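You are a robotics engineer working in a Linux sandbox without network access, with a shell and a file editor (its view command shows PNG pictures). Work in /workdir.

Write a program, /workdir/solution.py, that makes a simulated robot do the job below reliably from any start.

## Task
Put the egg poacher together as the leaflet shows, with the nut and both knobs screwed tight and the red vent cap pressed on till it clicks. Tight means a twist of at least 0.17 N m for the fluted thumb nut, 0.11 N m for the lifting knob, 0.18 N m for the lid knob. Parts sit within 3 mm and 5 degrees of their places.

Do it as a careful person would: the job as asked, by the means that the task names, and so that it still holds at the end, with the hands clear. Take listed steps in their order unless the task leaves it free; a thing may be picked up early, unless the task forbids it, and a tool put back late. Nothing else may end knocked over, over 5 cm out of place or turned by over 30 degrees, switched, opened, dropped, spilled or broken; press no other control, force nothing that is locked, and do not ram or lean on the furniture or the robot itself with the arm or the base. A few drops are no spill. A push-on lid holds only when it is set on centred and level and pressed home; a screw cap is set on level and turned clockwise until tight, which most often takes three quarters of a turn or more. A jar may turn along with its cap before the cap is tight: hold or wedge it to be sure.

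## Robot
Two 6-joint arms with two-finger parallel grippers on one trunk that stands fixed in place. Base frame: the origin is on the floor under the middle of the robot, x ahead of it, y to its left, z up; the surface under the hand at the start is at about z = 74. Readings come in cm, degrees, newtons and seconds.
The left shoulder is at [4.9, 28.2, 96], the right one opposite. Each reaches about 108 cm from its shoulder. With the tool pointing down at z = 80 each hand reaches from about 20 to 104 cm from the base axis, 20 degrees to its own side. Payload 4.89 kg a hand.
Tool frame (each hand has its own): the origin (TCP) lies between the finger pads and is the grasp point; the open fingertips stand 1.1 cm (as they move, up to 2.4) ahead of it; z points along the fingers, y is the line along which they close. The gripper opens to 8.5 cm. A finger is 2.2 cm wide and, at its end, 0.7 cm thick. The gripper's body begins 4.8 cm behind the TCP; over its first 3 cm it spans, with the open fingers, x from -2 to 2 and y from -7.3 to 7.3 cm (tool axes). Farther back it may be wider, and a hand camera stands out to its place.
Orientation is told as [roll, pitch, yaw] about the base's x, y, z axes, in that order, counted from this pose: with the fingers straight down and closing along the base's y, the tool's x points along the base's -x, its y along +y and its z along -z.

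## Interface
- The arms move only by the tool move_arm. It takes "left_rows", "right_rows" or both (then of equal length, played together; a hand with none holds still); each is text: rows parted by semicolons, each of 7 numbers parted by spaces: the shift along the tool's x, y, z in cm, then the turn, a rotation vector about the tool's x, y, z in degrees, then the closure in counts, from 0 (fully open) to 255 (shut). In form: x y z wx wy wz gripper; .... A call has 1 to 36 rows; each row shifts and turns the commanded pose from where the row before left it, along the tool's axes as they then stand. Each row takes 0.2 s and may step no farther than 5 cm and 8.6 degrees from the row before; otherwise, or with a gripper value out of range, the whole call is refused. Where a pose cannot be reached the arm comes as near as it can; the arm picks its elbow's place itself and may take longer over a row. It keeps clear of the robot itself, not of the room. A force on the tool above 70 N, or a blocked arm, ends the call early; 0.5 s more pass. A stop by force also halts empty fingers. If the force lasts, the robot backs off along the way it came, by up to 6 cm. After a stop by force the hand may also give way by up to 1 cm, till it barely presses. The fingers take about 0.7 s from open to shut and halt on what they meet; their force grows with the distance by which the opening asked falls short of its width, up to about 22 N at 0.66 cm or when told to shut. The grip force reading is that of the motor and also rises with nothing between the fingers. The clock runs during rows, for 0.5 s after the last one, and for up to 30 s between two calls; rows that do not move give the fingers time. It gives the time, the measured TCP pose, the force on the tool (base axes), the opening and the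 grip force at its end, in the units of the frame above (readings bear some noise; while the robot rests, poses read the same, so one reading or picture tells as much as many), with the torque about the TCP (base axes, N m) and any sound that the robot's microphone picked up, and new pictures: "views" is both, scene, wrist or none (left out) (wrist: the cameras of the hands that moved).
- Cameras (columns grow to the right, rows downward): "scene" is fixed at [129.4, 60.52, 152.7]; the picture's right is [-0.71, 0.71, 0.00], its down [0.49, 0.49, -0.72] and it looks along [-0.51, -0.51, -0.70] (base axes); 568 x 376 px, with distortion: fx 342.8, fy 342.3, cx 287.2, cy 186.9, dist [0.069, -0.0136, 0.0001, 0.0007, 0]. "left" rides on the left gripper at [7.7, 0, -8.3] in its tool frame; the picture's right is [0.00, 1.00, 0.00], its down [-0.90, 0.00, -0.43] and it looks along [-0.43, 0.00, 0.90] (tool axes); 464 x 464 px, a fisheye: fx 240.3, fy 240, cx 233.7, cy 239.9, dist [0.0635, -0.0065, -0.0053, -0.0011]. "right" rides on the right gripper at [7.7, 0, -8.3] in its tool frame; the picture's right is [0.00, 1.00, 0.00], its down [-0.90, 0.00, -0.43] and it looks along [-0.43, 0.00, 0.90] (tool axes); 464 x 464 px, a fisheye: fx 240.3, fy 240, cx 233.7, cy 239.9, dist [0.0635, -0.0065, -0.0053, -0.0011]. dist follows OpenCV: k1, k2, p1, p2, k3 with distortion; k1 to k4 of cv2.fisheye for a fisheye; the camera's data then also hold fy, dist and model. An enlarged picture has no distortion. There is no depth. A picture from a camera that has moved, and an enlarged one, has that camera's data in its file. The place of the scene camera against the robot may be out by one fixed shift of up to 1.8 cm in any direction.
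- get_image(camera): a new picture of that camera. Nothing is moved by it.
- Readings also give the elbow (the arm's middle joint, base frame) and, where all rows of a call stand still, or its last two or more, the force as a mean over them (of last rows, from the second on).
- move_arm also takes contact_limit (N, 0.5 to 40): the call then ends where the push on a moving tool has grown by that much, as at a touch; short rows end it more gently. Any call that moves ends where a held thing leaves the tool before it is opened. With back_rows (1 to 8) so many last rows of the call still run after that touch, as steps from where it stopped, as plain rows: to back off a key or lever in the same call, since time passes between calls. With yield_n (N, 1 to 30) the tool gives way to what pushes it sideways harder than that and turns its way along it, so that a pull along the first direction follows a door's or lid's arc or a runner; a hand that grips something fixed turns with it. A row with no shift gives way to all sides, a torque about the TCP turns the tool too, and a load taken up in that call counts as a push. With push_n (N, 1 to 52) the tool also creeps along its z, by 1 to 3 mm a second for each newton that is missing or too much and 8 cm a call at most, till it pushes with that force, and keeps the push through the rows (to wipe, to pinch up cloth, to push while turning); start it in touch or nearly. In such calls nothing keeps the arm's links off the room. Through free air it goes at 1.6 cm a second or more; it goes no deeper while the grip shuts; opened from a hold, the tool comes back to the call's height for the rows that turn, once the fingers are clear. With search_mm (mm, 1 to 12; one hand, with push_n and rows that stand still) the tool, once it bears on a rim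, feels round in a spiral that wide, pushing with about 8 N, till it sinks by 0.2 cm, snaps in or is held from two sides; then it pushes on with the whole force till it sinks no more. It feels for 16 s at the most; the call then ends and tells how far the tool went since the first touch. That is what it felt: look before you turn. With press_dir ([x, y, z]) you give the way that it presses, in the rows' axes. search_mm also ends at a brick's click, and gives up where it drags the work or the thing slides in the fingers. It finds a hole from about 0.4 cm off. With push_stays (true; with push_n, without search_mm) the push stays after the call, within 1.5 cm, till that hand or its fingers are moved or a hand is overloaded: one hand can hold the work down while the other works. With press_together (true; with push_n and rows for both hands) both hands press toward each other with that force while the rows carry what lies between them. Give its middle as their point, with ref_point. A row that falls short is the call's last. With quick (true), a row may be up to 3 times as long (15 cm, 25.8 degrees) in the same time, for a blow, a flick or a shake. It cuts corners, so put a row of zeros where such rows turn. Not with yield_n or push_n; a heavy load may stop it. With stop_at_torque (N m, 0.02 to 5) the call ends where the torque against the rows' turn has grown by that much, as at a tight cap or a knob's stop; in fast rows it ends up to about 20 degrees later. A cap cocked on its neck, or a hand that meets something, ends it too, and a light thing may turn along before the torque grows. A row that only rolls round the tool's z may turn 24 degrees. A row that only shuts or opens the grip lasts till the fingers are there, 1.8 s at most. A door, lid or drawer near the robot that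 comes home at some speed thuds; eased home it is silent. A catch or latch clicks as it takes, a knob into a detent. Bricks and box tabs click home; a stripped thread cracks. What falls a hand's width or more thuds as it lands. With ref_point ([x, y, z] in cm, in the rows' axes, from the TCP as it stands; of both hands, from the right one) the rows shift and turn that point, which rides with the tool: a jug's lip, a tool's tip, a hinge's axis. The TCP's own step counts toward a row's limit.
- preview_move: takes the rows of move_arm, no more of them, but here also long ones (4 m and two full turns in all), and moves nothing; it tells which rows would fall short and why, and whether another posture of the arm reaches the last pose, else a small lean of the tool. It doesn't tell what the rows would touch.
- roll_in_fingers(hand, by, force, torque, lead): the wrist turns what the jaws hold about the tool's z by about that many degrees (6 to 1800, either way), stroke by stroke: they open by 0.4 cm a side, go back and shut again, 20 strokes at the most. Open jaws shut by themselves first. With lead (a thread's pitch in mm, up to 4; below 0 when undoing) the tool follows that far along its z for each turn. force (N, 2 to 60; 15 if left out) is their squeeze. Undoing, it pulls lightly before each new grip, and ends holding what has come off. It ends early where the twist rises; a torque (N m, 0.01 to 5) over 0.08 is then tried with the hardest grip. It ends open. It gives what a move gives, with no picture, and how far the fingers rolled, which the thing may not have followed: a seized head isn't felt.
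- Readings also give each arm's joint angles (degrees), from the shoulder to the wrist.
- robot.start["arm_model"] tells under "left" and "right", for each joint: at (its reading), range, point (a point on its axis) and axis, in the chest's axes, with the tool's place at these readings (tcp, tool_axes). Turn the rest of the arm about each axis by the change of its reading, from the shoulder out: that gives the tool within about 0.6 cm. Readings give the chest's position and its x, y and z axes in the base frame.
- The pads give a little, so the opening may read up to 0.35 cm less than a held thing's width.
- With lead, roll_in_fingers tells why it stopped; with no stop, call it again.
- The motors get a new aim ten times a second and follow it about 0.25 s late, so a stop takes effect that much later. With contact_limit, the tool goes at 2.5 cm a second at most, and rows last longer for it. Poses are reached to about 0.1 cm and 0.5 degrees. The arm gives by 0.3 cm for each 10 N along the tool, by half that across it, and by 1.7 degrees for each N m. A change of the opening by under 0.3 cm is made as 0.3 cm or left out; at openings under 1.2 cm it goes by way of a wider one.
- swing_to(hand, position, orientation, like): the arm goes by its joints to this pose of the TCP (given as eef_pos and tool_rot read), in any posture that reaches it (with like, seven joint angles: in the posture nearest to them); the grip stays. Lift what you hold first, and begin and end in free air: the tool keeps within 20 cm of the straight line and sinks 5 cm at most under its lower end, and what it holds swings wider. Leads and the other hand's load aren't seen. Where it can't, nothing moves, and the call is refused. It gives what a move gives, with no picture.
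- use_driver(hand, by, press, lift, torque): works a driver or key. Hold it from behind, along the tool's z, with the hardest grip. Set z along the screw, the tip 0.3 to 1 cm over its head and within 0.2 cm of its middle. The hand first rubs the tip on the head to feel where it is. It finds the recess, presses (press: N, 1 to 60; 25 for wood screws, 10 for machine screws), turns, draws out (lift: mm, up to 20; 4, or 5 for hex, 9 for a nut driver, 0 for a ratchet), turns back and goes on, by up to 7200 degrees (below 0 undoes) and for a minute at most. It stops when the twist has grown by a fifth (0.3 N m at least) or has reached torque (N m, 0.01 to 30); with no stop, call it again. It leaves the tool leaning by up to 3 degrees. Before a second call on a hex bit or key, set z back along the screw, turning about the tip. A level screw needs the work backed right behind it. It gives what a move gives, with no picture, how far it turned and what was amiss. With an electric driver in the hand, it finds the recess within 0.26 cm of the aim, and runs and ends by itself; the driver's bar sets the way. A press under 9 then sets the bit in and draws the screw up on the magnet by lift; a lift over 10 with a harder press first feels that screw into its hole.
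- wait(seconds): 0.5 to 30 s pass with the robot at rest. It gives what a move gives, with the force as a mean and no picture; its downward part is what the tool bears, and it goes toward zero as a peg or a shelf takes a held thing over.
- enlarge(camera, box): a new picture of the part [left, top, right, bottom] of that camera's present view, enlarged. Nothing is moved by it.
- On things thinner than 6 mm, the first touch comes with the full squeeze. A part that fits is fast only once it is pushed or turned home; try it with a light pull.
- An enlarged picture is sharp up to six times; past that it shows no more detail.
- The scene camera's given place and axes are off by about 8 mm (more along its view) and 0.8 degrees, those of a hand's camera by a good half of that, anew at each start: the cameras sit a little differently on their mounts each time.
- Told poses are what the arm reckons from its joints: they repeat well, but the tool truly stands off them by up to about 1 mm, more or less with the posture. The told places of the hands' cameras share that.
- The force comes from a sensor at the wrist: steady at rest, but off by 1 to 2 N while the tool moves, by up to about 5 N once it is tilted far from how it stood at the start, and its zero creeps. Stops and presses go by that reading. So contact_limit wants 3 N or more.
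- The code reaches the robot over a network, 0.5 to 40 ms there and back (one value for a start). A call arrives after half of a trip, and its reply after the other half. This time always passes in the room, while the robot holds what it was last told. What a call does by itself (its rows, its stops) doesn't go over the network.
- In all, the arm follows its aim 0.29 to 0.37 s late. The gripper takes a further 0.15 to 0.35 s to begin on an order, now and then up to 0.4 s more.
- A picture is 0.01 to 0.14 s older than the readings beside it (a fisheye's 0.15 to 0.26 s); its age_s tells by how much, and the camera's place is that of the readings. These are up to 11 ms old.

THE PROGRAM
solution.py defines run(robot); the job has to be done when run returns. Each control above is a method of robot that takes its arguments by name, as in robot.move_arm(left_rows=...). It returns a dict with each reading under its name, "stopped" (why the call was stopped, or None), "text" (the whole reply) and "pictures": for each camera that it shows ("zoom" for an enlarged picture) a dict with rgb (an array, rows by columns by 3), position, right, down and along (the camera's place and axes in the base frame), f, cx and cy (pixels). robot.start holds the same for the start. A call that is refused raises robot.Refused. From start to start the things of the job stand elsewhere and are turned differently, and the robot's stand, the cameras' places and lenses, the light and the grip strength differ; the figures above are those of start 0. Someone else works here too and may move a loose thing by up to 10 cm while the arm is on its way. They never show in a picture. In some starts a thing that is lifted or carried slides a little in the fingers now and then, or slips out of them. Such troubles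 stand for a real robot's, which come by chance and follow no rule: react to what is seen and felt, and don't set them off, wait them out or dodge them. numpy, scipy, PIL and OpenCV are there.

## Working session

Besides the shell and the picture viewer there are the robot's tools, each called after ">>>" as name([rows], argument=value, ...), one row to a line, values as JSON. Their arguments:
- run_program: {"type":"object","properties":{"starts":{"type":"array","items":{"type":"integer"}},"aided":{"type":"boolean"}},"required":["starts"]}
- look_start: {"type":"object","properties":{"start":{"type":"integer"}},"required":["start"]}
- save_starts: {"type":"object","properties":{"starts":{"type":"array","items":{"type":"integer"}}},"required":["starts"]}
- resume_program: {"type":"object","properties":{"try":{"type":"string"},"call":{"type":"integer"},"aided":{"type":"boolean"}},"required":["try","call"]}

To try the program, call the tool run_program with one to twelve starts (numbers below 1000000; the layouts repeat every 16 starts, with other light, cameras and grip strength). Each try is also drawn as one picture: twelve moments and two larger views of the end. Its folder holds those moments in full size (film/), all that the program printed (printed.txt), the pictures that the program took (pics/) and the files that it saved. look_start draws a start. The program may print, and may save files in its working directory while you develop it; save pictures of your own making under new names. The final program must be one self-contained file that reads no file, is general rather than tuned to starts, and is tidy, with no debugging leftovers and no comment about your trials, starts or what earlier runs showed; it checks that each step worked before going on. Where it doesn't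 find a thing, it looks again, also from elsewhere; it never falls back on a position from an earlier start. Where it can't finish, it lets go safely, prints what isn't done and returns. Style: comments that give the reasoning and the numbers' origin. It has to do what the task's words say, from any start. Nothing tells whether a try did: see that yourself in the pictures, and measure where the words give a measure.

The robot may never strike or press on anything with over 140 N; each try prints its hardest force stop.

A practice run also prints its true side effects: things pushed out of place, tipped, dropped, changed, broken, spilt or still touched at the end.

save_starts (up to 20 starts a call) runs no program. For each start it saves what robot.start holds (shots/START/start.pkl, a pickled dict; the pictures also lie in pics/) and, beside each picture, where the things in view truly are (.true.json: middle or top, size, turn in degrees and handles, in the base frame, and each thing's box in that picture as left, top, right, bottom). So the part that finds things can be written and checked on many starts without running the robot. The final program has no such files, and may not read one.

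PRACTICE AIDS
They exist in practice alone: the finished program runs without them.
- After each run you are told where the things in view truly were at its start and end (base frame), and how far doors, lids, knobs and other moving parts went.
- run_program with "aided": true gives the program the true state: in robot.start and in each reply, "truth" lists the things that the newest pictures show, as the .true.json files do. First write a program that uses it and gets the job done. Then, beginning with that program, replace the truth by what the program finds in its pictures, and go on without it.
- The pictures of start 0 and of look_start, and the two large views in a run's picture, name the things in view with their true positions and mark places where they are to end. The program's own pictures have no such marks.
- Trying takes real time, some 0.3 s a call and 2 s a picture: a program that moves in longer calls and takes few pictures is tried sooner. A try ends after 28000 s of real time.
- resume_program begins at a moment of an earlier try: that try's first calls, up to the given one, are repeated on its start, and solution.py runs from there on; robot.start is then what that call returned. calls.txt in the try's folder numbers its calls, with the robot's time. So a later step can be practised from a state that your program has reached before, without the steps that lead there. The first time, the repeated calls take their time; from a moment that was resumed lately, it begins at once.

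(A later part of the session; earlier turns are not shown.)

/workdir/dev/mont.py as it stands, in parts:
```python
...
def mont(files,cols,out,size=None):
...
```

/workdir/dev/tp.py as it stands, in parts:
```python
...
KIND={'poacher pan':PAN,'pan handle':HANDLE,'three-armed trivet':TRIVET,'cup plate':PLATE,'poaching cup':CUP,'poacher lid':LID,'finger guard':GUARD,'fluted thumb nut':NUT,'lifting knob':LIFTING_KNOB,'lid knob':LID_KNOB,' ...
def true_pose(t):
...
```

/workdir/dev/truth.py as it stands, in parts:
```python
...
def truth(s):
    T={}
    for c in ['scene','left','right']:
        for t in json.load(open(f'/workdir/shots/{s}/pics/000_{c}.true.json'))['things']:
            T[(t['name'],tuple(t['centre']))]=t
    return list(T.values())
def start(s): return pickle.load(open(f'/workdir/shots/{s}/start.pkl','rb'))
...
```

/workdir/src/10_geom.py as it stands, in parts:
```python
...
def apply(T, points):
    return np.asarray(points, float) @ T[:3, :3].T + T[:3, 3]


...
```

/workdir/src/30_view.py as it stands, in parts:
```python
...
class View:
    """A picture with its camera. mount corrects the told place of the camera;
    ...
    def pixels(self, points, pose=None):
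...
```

```bash
cd /workdir; cat src/50_plan.py dev/tp.py dev/lib.py dev/truth.py dev/base0.py dev/mont.py
```

```text
# ----------------------------------------------------------------------------
# Planning: which hand takes a part with which grip, and by which way it goes
# ----------------------------------------------------------------------------

LEAST_ROOM = 0.12        # a grip may come this near to other things
WAY_ROOM = 1.5           # and an arm on its way this near
BACK_OFF = 5.0           # the hand looks, and comes in, from this far behind a grip

# goal is where the part is to go; rise is how far above it the hand comes in.
Move = namedtuple("Move", "cost hand grip goal")
Goal = namedtuple("Goal", "poses rise spins")


def raised(poses, height):
    return shift(z=height) @ poses


def place_balls(poses, balls):
    return np.einsum("mij,kj->mki", poses[:, :3, :3], balls[:, :3]) + poses[:, None, :3, 3]


class Planner:
    """Knows the table's height, the parts and the hands."""

    def __init__(self, hands, table):
        self.hands, self.table = hands, table
        self.parts = []
        self.bare = None             # a polygon that is known to be table top
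        self.random = np.random.default_rng(0)

    def room(self, points, radii, skip=()):
        """For each row of balls, the least room to the parts."""
        least = np.full(len(points), 9.0)
        radii = np.broadcast_to(radii, points.shape[:2])
        for part in self.parts:
            if part not in skip:
                far = np.linalg.norm(points - part.middle, axis=2) - radii
                rows, cols = np.nonzero(far < 1.5 * part.kind.shape.radius + 3)
                np.minimum.at(least, rows, part.distance(points[rows, cols]) - radii[rows, cols])
        return least

    def arm_room(self, hand, q, opening, skip=(), load=None):
        """The least room of arm, gripper and load (balls in the tool's frame)."""
        poses, gripper = hand.arm.poses(q), hand_balls(round(opening, 1))
        links, radii = hand.arm.balls(q)
        balls = gripper if load is None else np.vstack([gripper, load])
        points, radii = np.concatenate([links, place_balls(poses, balls)], 1), np.r_[radii, balls[:, 3]]
        least = self.room(points, radii, skip)
        # Grips bring the pads close to the table on purpose; the rest keeps off it.
        height = points[..., 2] - radii - self.table
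        height[:, links.shape[1]:links.shape[1] + PAD_BALLS + 20] += 1.0
        return np.minimum(least, height.min(1))

    def pose_costs(self, hand, poses, opening, skip=(), load=None):
        """Low where the hand has room and reach to spare; infinite where it can't be."""
        q, ok = hand.arm.solve(poses)
        costs = np.full(len(poses), np.inf)
        if ok.any():
            room = self.arm_room(hand, q[ok], opening, skip, load)
            elbow, roll = np.degrees(q[ok, 2]), abs(np.degrees(q[ok, 5]))
            strain = np.maximum(25 - elbow, 0) / 15 + np.maximum(roll - 140, 0) / 25 + roll / 400
            costs[ok] = np.where(room < LEAST_ROOM, np.inf, 2 * np.maximum(1.2 - room, 0) ** 2 + strain)
        return costs

    def column_costs(self, hand, part, grips, tools, backs):
        """The cost of gripping or releasing at tools, coming from backs."""
        costs = np.zeros(len(grips))
        for opening in {g.opening for g in grips}:
            rows = np.array([g.opening == opening for g in grips])
            for share in (0.0, 1.0, 0.5):
                rows &= np.isfinite(costs)
                poses = tools[rows] + share * (backs[rows] - tools[rows])
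                costs[rows] = np.maximum(costs[rows], self.pose_costs(hand, poses, opening, [part]))
        return costs

    def table_costs(self, hand, part, poses, grips):
        """The cost of each grip on the part as it stands on the table at poses."""
        holds = np.array([g.hold for g in grips])
        poses = np.broadcast_to(poses, holds.shape)
        tools = poses @ holds
        backs = tools @ shift(z=-BACK_OFF)
        costs = self.column_costs(hand, part, grips, tools, backs)
        rows = np.isfinite(costs)
        # The camera and the gripper's body must clear the part itself,
        bulk = hand_balls(FULL_OPENING)[-4:]
        own = distance_to(part.kind.body, np.eye(4), place_balls(holds[rows], bulk)) - bulk[:, 3]
        costs[rows] += np.where(own.min(1, initial=9) < 0.3, np.inf, 0)
        # and the part, as it is lifted, the things around it.
        for share in (0.3, 0.65, 1.0):
            rows = np.isfinite(costs)
            lifted = poses[rows] + share * (backs[rows] - tools[rows])
            room = self.room(place_balls(lifted, part.kind.balls), part.kind.balls[:, 3], [part])
            costs[rows] += np.where(room < 0, np.inf, 0.3 * np.maximum(0.8 - room, 0))
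        return costs + [g.lean / 25 for g in grips]

    def goal_costs(self, hand, part, grip, goal):
        """The cost of putting the part into each of the goal's poses."""
        tools = goal.poses @ grip.hold
        costs = self.column_costs(hand, part, [grip] * len(tools), tools, raised(tools, goal.rise))
        if goal.spins:       # the wrist will turn clockwise from here, by strokes
            for angle in (40, 80, 120):
                rows = np.isfinite(costs)
                costs[rows] += 0.2 * self.pose_costs(hand, tools[rows] @ turn(z=angle), grip.opening, [part])
        return costs

    def direct(self, part, pose, goal, hands=None):
        """The best way to take the part from pose straight to its place, or None."""
        best = Move(np.inf, None, None, None)
        grips = [g for g in part.kind.grips if g.fits]
        for hand in hands or self.hands:
            costs = self.table_costs(hand, part, pose, grips)
            for k in np.argsort(costs):
                if costs[k] >= best.cost:
                    break
                after = self.goal_costs(hand, part, grips[k], goal)
                if costs[k] + after.min() < best.cost:
                    best = Move(costs[k] + after.min(), hand, grips[k], goal.poses[after.argmin()])
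        return best if best.hand else None

    def free_spots(self, part, spacing=3.0):
        """Where the part's middle could be set down, whichever way it is turned."""
        corners = self.bare.reshape(-1, 2)
        axes = [np.arange(a, b, spacing) for a, b in zip(corners.min(0), corners.max(0))]
        radius = part.kind.shape.radius
        spots = np.array([(x, y) for x in axes[0] for y in axes[1]
                          if cv2.pointPolygonTest(self.bare, (x, y), True) > radius]).reshape(-1, 2)
        heights = self.table + np.array([0.5, 3, 5.5])
        points = np.array([[(x, y, z) for z in heights] for x, y in spots]).reshape(-1, 3, 3)
        return spots[self.room(points, radius, [part]) > 1.5]

    def set_downs(self, part, pose, spots):
        """For each spot in turn, the best way to move the part there from pose."""
        takes = []
        for hand in self.hands:
            costs = self.table_costs(hand, part, pose, part.kind.grips)
            takes += [(costs[k], hand, part.kind.grips[k]) for k in np.argsort(costs)[:4] if np.isfinite(costs[k])]
        middle = part.kind.shape.middle * [1, 1, 0]
        for x, y in spots:
            poses = np.array([level(x, y, self.table, yaw_of(pose) + a) @ shift(*-middle) for a in range(0, 360, 30)])
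            moves = []
            for cost, hand, grip in takes:
                after = self.table_costs(hand, part, poses, [grip] * len(poses))
                moves += [Move(cost + after[k] + min(k, 12 - k) / 20, hand, grip, poses[k]) for k in np.nonzero(np.isfinite(after))[0]]
            yield sorted(moves, key=lambda move: move.cost)

    def fitters(self, part, goal):
        """The hands that could put the part in its place at all."""
        grips = sorted((g for g in part.kind.grips if g.fits), key=lambda g: g.lean)
        costs = [min(self.goal_costs(hand, part, g, goal).min() + g.lean / 25 for g in grips) for hand in self.hands]
        return [hand for hand, cost in zip(self.hands, costs) if np.isfinite(cost)]

    def detour(self, part, pose, goal, depth=2):
        """The first move of a way that sets the part down and takes it anew:
        from far off it is fetched with leaning fingers, or passed between hands."""
        hands = self.fitters(part, goal)
        if not hands:
            return None
        here = apply(pose, part.kind.shape.middle)[:2]
        spots = self.free_spots(part)
        # Upright fingers reach 90 cm from a shoulder; 80 leaves the elbow high.
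        stretch = np.min([np.linalg.norm(spots - hand.arm.shoulder[:2], axis=1) for hand in hands], 0)
        carry = np.linalg.norm(spots - here, axis=1)
        fetch = np.max([np.linalg.norm(spots - hand.arm.shoulder[:2], axis=1) for hand in self.hands], 0)
        order = np.argsort(carry + 4 * np.maximum(stretch - 80, 0) + (len(hands) == 1) * np.maximum(fetch - 85, 0))
        spots = spots[order][carry[order] > 4][:60]
        found, halfway = [], []
        for moves in self.set_downs(part, pose, spots):
            halfway += moves[:1]
            for move in moves[:3]:
                then = self.direct(part, move.goal, goal, hands)
                if then:
                    found.append(move._replace(cost=move.cost + then.cost))
                    break
            if len(found) >= 5:
                break
        if not found and depth > 1:
            for move in sorted(halfway, key=lambda move: move.cost)[:6]:
                then = self.detour(part, move.goal, goal, depth - 1)
                if then:
                    return move._replace(cost=move.cost + then.cost + 2)
        return min(found, key=lambda move: move.cost, default=None)

    def lifted_posture(self, hand, pose, height):
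        """The posture that far above pose, drawn in toward the shoulder as need be."""
        inward = np.r_[hand.arm.shoulder[:2] - pose[:2, 3], 0]
        poses = np.array([shift(*(inward * k / np.linalg.norm(inward) + height * UP)) @ pose for k in range(0, 16)])
        q, _ = hand.arm.solve(poses)
        return q[np.argmax(q[:, 2] > math.radians(14))]

    def way(self, hand, start, goal, opening, skip=(), load=None):
        """Poses from start to goal. The arm goes by its joints, which keeps it
        within reach, and as low as the things on the table allow."""
        ends, _ = hand.arm.solve(np.array([start, goal]))
        others = [(other.arm.balls(other.posture), hand_balls(FULL_OPENING)[-4:], other.pose) for other in self.hands if other is not hand]

        def room(q):
            least = self.arm_room(hand, q, opening, skip, load)
            (theirs, radii), bulk, pose = others[0]
            theirs, radii = np.vstack([theirs, apply(pose, bulk[:, :3]), pose[:3, 3]]), np.r_[radii, bulk[:, 3], 7]
            ours, our_radii = hand.arm.balls(q)
            ours = np.concatenate([ours, hand.arm.poses(q)[:, None, :3, 3]], 1)
            apart = np.linalg.norm(ours[:, :, None] - theirs, axis=3) - np.r_[our_radii, 10][:, None] - radii
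            return np.minimum(least, apart.min((1, 2)))

        def through(vias):
            knots = np.array([ends[0], *vias, ends[1]])
            poses = hand.arm.poses(knots)
            steps = [math.ceil(max(gap(a, b)[0] / 1.2, np.degrees(abs(qb - qa)).max() / 4, 1))
                     for a, b, qa, qb in zip(poses, poses[1:], knots, knots[1:])]
            return np.vstack([knots[:1]] + [np.linspace(a, b, n + 1)[1:] for a, b, n in zip(knots, knots[1:], steps)])

        def candidates():
            yield []
            for up, down in sorted(itertools.product((0, 3, 7, 12, 18, 26, 34), repeat=2), key=sum)[1:]:
                yield [self.lifted_posture(hand, start, up), self.lifted_posture(hand, goal, down)]
            for _ in range(150):
                vias = [self.lifted_posture(hand, shift(*self.random.normal(0, 7, 2)) @ pose, self.random.uniform(0, 30))
                        for pose in (start, goal)]
                for via in vias:
                    via[3:5] *= self.random.random()
                    via[5] = ends[0, 5] + (ends[1, 5] - ends[0, 5]) * self.random.random()
                yield vias

        at_ends = room(ends) - 0.1
        for vias in candidates():
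            q = through(vias)
            poses = hand.arm.poses(q)
            # Near a cramped end the room asked for grows from what that end has.
            from_ends = [np.linalg.norm(poses[:, :3, 3] - pose[:3, 3], axis=1) for pose in (start, goal)]
            needed = np.minimum(WAY_ROOM, np.min([a + 0.15 * np.maximum(d - 2, 0) for a, d in zip(at_ends, from_ends)], 0))
            if (room(q[::4]) >= needed[::4]).all() and (room(q) >= needed).all():
                return poses
        return None


from lib import *
from truth import *
import time
KIND={'poacher pan':PAN,'pan handle':HANDLE,'three-armed trivet':TRIVET,'cup plate':PLATE,'poaching cup':CUP,'poacher lid':LID,'finger guard':GUARD,'fluted thumb nut':NUT,'lifting knob':LIFTING_KNOB,'lid knob':LID_KNOB,'vent cap':CAP,'leaflet':LEAFLET}
def true_pose(t):
    k=KIND[t['name']];T=level(t['centre'][0],t['centre'][1],t['foot_top_z'][0],t['yaw'])
    if k is PAN: return T@shift(-2.8)
    if k is HANDLE: return T@shift(-7.8)
    if k is TRIVET: return T@shift(0,-1.98)
    if k is LID: return T@turn(z=-90)
    if k is LEAFLET: return T@turn(z=-90)@shift(9.55)
    if k is LIFTING_KNOB: return T@turn(z=30)
    return T
class FakeHand:
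    def __init__(s,n,d):
        s.name=n;s.arm=Arm(d['arm_model'][n],shift(0,0,96));s.pose=tool_pose((48,58*(1 if n=='left' else -1),112),0);s.posture=s.arm.solve(s.pose)[0]
def goals(pan,kind,free=HOLES):
    any_=np.array([turn(z=a) for a in range(0,360,15)])
    lid=pan@level(0,0,6.3,VENT)
    if kind is HANDLE: return Goal(np.array([pan@shift(11.1,0,4.6)]),4.5,False)
    if kind is NUT: return Goal(pan@shift(13.6,0,6.2)@any_,3.5,True)
    if kind is TRIVET: return Goal(np.array([pan@level(0,0,.3,a) for a in(0,120,240)]),8.5,False)
    if kind is PLATE: return Goal(np.array([pan@level(0,0,3.5,a) for a in(0,90,180,270)]),5.5,False)
    if kind is LIFTING_KNOB: return Goal(pan@shift(0,0,5.3)@any_,4,True)
    if kind is CUP: return Goal(np.array([pan@level(0,0,1.2,a)@shift(5.2) for a in free]),8,False)
    if kind is LID: return Goal(np.array([lid]),4,False)
    if kind is GUARD: return Goal(lid@shift(0,0,4.8)@any_,5,False)
    if kind is LID_KNOB: return Goal(lid@shift(0,0,6)@any_,4,True)
    if kind is CAP: return Goal(lid@shift(6,0,3)@any_,4,False)
def sim(s,parts=None):
    d=start(s);hands=[FakeHand(n,d) for n in('left','right')]
    P=Planner(hands,74.);P.parts=parts or [Part(KIND[t['name']],true_pose(t)) for t in truth(s)]
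    P.bare=cv2.convexHull(np.vstack([apply(p.pose,p.kind.shape.corners)[:,:2] for p in P.parts]).astype(np.float32))
    pan=[p for p in P.parts if p.kind is PAN][0];out=[];free=list(HOLES);t0=time.time()
    def do(part,m,rise=None):
        h=m.hand;a=part.pose@m.grip.hold@shift(z=-BACK_OFF)
        b=m.goal@m.grip.hold;b=raised(b,rise) if rise else b@shift(z=-BACK_OFF)
        w1=P.way(h,h.pose,a,m.grip.opening)
        load=part.kind.balls.copy();load[:,:3]=apply(inv(m.grip.hold),load[:,:3])
        w2=P.way(h,a,b,m.grip.width,[part],load)
        part.pose=m.goal
        return f"{h.name[0].upper()}{m.grip.lean or ''}"+('!w1' if w1 is None else '')+('!w2' if w2 is None else '')
    for kind in [HANDLE,NUT,TRIVET,PLATE,LIFTING_KNOB,CUP,CUP,CUP,CUP,LID,GUARD,LID_KNOB,CAP]:
        g=goals(pan.pose,kind,free);txt=kind.name[:6]+':'
        for _ in range(4):
            cands=[p for p in P.parts if p.kind is kind and not p.fitted]
            ms=[(m,p) for p in cands if (m:=P.direct(p,p.pose,g))]
            if ms:
                m,p=min(ms,key=lambda x:x[0].cost);txt+=do(p,m,g.rise)+(f'({m.cost:.1f})' if m.cost>3 else '');p.fitted=True
                if kind is CUP: free.pop(int(np.argmin([flat_gap(a,m.goal) for a in g.poses])))
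                break
            for p in cands:
                m=P.detour(p,p.pose,g)
                if m: break
            if not m:
                txt+='FAIL'+('fit' if not P.fitters(p,g) else '')+str(p.pose[:2,3].round());p.fitted=True;p.pose=g.poses[0]
                if kind is CUP: free.pop(0)
                break
            txt+=do(p,m)+(f'({m.cost:.1f})' if m.cost>6 else '')+'>'
        out.append(txt)
    print(s,' '.join(out),f'{time.time()-t0:.0f}s',flush=True)
if __name__=='__main__':
    d=start(0)
    for n in('left','right'):
        a=Arm(d['arm_model'][n],shift(0,0,96));T=shift(*d[n+'_eef_pos']);T[:3,:3]=Rotation.from_euler('xyz',d[n+'_tool_rot'],degrees=True).as_matrix()@TOOL_DOWN[:3,:3]
        T=T@turn(10,20,30);q,ok=a.solve(T);print(np.degrees(a.solve(T@inv(turn(10,20,30)))[0]).round(1),gap(a.poses(q),T))
    for s in map(int,sys.argv[1:]): sim(s)
import sys,glob,json,os
sys.path.insert(0,'/workdir/dev')
for f in sorted(glob.glob('/workdir/src/[0-8]*.py')): exec(compile(open(f).read(),f,'exec'))
from mont import mont
from scipy.spatial import cKDTree
def load(f):
    d=json.load(open(f.replace('.png','.json')))
    d={k:(np.array(v) if isinstance(v,list) else v) for k,v in d.items()}
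    d['rgb']=np.ascontiguousarray(cv2.imread(f)[:,:,::-1])
    return d
def draw(view,items,gain=1.3,col=(0,255,0),count=500):
    im=cv2.convertScaleAbs(np.ascontiguousarray(view.rgb[:,:,::-1]),alpha=gain)
    for shape,pose in items:
        p,uv,n=view.outline(shape,pose,count)
        for u in uv: 
            im[int(round(u[1])),int(round(u[0]))]=col
    return im
def fitdims(make,par,free,views,pose,sigma=ANY_HEIGHT,mount=None,reaches=(14,10,7,5,4,3,3,2.5),sp=0.3):
    par=dict(par);first=pose;p0=dict(par)
    for reach in reaches:
        sh=make(**par);pert=[make(**{**par,k:par[k]+0.01}) for k in free]
        O=[];W=[];J=[]
        for v in views:
            if mount is not None: v.pose=v.told@mount
            o,w,a,b=edge_terms(sh,v,pose,reach)
            if not len(o): continue
            pts,uv,n=v.outline(sh,pose,400)
            eye=apply(inv(pose),v.pose[:3,3]);cols=[]
            for s2 in pert:
                q,al=s2.edge_points(eye,0.01);d,i=cKDTree(q).query(pts)
                cols.append(np.where(d<0.03,((v.pixels(apply(pose,q[i]))-uv)*n).sum(1)/0.01,0))
            O.append(o);W.append(w);J.append(np.c_[a,b,np.array(cols).T.reshape(len(o),-1)])
        O,W,J=map(np.concatenate,(O,W,J))
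        sg=np.r_[sigma,[0.5 if mount is not None else 1e-5]*6,[sp]*len(free)]
        st=robust_step(O,W,J,reach,sg,np.r_[six_of(inv(first)@pose),six_of(mount) if mount is not None else np.zeros(6),[par[k]-p0[k] for k in free]])
        pose=pose@nudge(st[:6])
        if mount is not None: mount=mount@nudge(st[6:12])
        for k,d in zip(free,st[12:]): par[k]+=d
    print({k:round(float(par[k]),3) for k in free},'pose',pose[:3,3].round(3),round(yaw_of(pose),2),'share',np.mean(W*(abs(O)<1.3)).round(2),'med',np.median(abs(O[W>.5])).round(2), '' if mount is None else six_of(mount).round(3))
    return par,pose,mount
import json,pickle,numpy as np
def truth(s):
    T={}
    for c in ['scene','left','right']:
        for t in json.load(open(f'/workdir/shots/{s}/pics/000_{c}.true.json'))['things']:
            T[(t['name'],tuple(t['centre']))]=t
    return list(T.values())
def start(s): return pickle.load(open(f'/workdir/shots/{s}/start.pkl','rb'))
SH={'poacher pan':'pan','pan handle':'handle','three-armed trivet':'trivet','cup plate':'plate','poaching cup':'cup','poacher lid':'lid','finger guard':'guard','fluted thumb nut':'nut','lifting knob':'lift','lid knob':'knob','vent cap':'cap','leaflet':'leaflet'}
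import numpy as np, cv2, pickle
from scipy.spatial.transform import Rotation as Rot
R0=np.diag([-1.,1.,-1.])
def rot_of(rpy): return Rot.from_euler('xyz',rpy,degrees=True).as_matrix()@R0
def rpy_of(R): return Rot.from_matrix(R@R0.T).as_euler('xyz',degrees=True)
def down(yaw,pitch=0,roll=0): return rot_of([roll,pitch,yaw])
CAM=np.array([7.7,0,-8.3]); ALONG=np.array([-0.43,0,0.903])
class Bot:
    def __init__(s,robot):
        s.r=robot; s.st=robot.start; s.grip={'left':0,'right':0}
    def pose(s,h): return np.array(s.st[h+'_eef_pos']),rot_of(s.st[h+'_tool_rot'])
    def call(s,name,**k):
        r=getattr(s.r,name)(**k)
        if 'left_eef_pos' in r or 'right_eef_pos' in r: s.st={**s.st,**r}
        return r
    def rows(s,h,p,R,step=4.,turn=8.,grip=None):
        p0,Ra=s.pose(h)
        if grip is not None: s.grip[h]=grip
        rv=Rot.from_matrix(Ra.T@R).as_rotvec(degrees=True)
        n=int(max(1,np.ceil(np.linalg.norm(p-p0)/step),np.ceil(np.linalg.norm(rv)/turn)))
        out=[];Rc=Ra
        for i in range(n):
            d=Rc.T@(p-p0)/n
            out.append(' '.join(f'{v:.4f}' for v in [*d,*(rv/n)])+f' {s.grip[h]}')
            Rc=Rc@Rot.from_rotvec(rv/n,degrees=True).as_matrix()
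        return out
    def go(s,h,p,R=None,step=4.,turn=8.,grip=None,**k):
        p=np.array(p,float)
        if R is None: R=s.pose(h)[1]
        rows=s.rows(h,p,R,step,turn,grip)
        for i in range(0,len(rows),36):
            r=s.call('move_arm',**{h+'_rows':';'.join(rows[i:i+36])},**k)
            if r['stopped']: break
        q,Q=s.pose(h)
        print(h,'go',np.round(p,2),np.round(rpy_of(R),1),'->',q,s.st[h+'_tool_rot'],'F',s.st[h+'_contact_force'],'T',s.st[h+'_wrist_torque'],'op',s.st[h+'_opening'],'j',s.st[h+'_joint angles'],r['stopped'],'t',s.st['t'])
        return r
    def look(s,h,target,yaw,dist,pitch=0):
        R=down(yaw,pitch)
        cam=np.array(target)-R@ALONG*dist
        return s.go(h,cam-R@CAM,R)
def project(pic,P):
    P=np.atleast_2d(P)-pic['position']
    x=P@pic['right'];y=P@pic['down'];z=P@pic['along']
    m=pic.get('model')
    if m=='fisheye':
        r=np.hypot(x,y)+1e-12;th=np.arctan2(r,z);k=pic['dist']
        td=th*(1+k[0]*th**2+k[1]*th**4+k[2]*th**6+k[3]*th**8)
        a,b=x/r*td,y/r*td
    else:
        a,b=x/z,y/z
        if m=='radial':
            k=pic['dist'];r2=a*a+b*b;g=1+k[0]*r2+k[1]*r2**2+k[4]*r2**3
            a,b=a*g+2*k[2]*a*b+k[3]*(r2+2*a*a),b*g+k[2]*(r2+2*b*b)+2*k[3]*a*b
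    return np.stack([pic['cx']+pic['f']*a,pic['cy']+pic.get('fy',pic['f'])*b],-1)
def zoom_at(b,cam,P,rad,minpx=78):
    pic=b.call('get_image',camera=cam)['pictures'][cam] if not hasattr(b,'tmpl') or cam not in b.tmpl else None
    if pic is not None:
        b.tmpl=getattr(b,'tmpl',{}); 
        if cam!='scene':
            p,R=b.pose(cam)
            b.tmpl[cam]=(pic,p,R)
        else: b.tmpl[cam]=(pic,None,None)
    pic,p0,Ra=b.tmpl[cam]
    pic=dict(pic)
    if cam!='scene':
        p,R=b.pose(cam);D=R@Ra.T
        pic['position']=p+D@(pic['position']-p0)
        for k in('right','down','along'): pic[k]=D@pic[k]
    u,v=project(pic,P)[0]
    h=max(minpx/2,rad/np.linalg.norm(np.array(P)-pic['position'])*pic['f'])
    return b.call('enlarge',camera=cam,box=[int(u-h),int(v-h),int(u+h),int(v+h)])['pictures']['zoom']
import sys,cv2,numpy as np
def mont(files,cols,out,size=None):
    ims=[cv2.imread(f) if isinstance(f,str) else f for f in files]
    if size: ims=[cv2.resize(i,(size,int(size*i.shape[0]/i.shape[1])),interpolation=cv2.INTER_AREA) for i in ims]
    h=max(i.shape[0] for i in ims);w=max(i.shape[1] for i in ims)
    rows=(len(ims)+cols-1)//cols
    M=np.zeros((rows*h,cols*w,3),np.uint8)
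    for k,i in enumerate(ims):
        M[k//cols*h:k//cols*h+i.shape[0],k%cols*w:k%cols*w+i.shape[1]]=i
    cv2.imwrite(out,M)
if __name__=='__main__':
    mont(sys.argv[4:],int(sys.argv[2]),sys.argv[1],int(sys.argv[3]) or None)
```

View /workdir/start0/pics/000_scene.png

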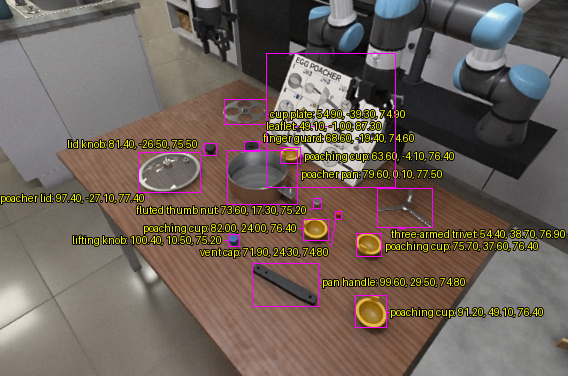

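```bash
cd /workdir/dev; cat > lf.py <<'E'
from tp import *
ims=[]
for s in range(16):
    d=start(s);v=View(d['pictures']['scene'])
    t=[t for t in truth(s) if t['name']=='leaflet'][0];T=true_pose(t)@BOARD
    y,z=np.meshgrid(np.linspace(-22,22,330),np.linspace(31,-1,240))
    uv=v.pixels(apply(T,np.stack([0*y,y,z],-1)))
    ims.append(cv2.remap(v.rgb[:,:,::-1].copy(),uv.astype(np.float32),None,cv2.INTER_CUBIC))
mont(ims,4,'/workdir/pics/lf16.png')
E
python3 lf.py; ls ../runs/003_start0/pics ../runs/004_start0/pics | head -40
```

```text
../runs/003_start0/pics:
000_left.json
000_left.png
000_right.json
000_right.png
000_scene.json
000_scene.png
005_left.json
005_left.png
006_zoom.json
006_zoom.png
007_zoom.json
007_zoom.png
008_zoom.json
008_zoom.png
009_zoom.json
009_zoom.png
010_zoom.json
010_zoom.png
011_zoom.json
011_zoom.png
012_zoom.json
012_zoom.png
013_zoom.json
013_zoom.png
014_zoom.json
014_zoom.png
015_zoom.json
015_zoom.png
016_zoom.json
016_zoom.png
017_zoom.json
017_zoom.png
018_zoom.json
018_zoom.png

../runs/004_start0/pics:
000_left.json
000_left.png
000_right.json
```

View /workdir/pics/lf16.png

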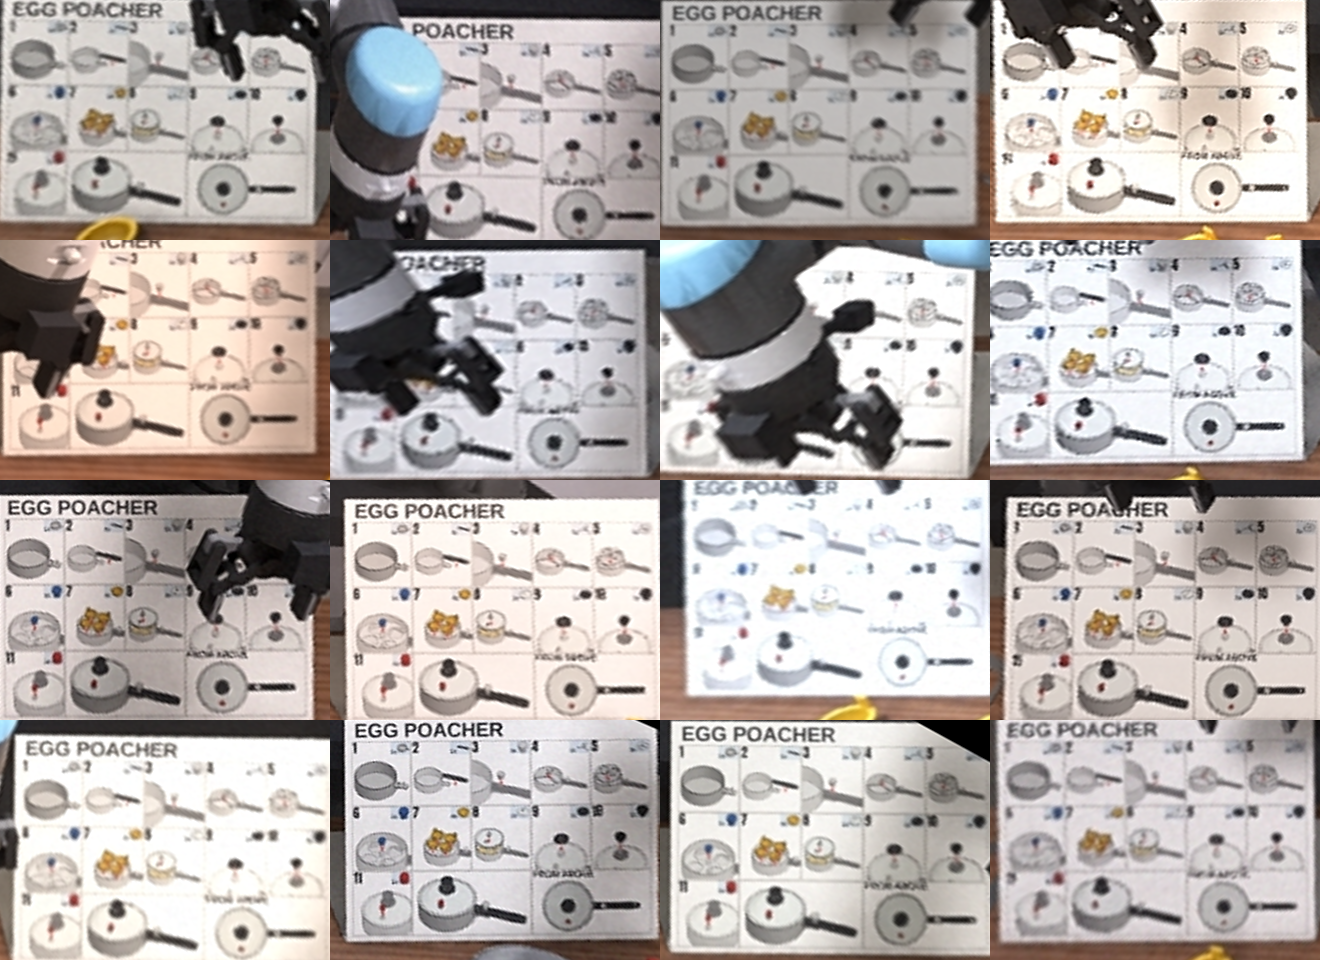

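```bash
cd /workdir; ls pics; ls runs/004_start0/pics | tr '\n' ' '; cd dev; cat > lay.py <<'E'
from tp import *
ims=[]
for s in range(16):
    im=np.full((300,440,3),255,np.uint8)
    def px(p): return (int(220-p[1]*2.7),int(300-(p[0]-15)*2.7))
    for t in truth(s):
        k=KIND[t['name']];T=true_pose(t)
        for so in k.shape.solids:
            h=cv2.convexHull(np.array([px(p) for p in apply(T,so.corners)]))
            col={CUP:(0,180,255),CAP:(0,0,255),LIFTING_KNOB:(255,0,0),LEAFLET:(0,160,0),HANDLE:(0,0,0),LID_KNOB:(0,0,0),GUARD:(60,60,60),NUT:(200,0,200)}.get(k,(150,150,150))
            cv2.polylines(im,[h],True,col,1,cv2.LINE_AA)
    for y in(42,-42): cv2.circle(im,px((6,y)),int(92*2.7),(220,220,220),1)
    cv2.putText(im,str(s),(5,20),0,0.7,(0,0,0),2);cv2.rectangle(im,(0,0),(439,299),(0,0,0),1)
    ims.append(im)
mont(ims,4,'/workdir/pics/lay16.png')
E
python3 lay.py
```

```text
leaf.png
lf16.png
m.png
m2.png
000_left.json 000_left.png 000_right.json 000_right.png 000_scene.json 000_scene.png 005_left.json 005_left.png 006_zoom.json 006_zoom.png 008_zoom.json 008_zoom.png 010_zoom.json 010_zoom.png 013_zoom.json 013_zoom.png 015_zoom.json 015_zoom.png 017_zoom.json 017_zoom.png 020_zoom.json 020_zoom.png 022_zoom.json 022_zoom.png 
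```

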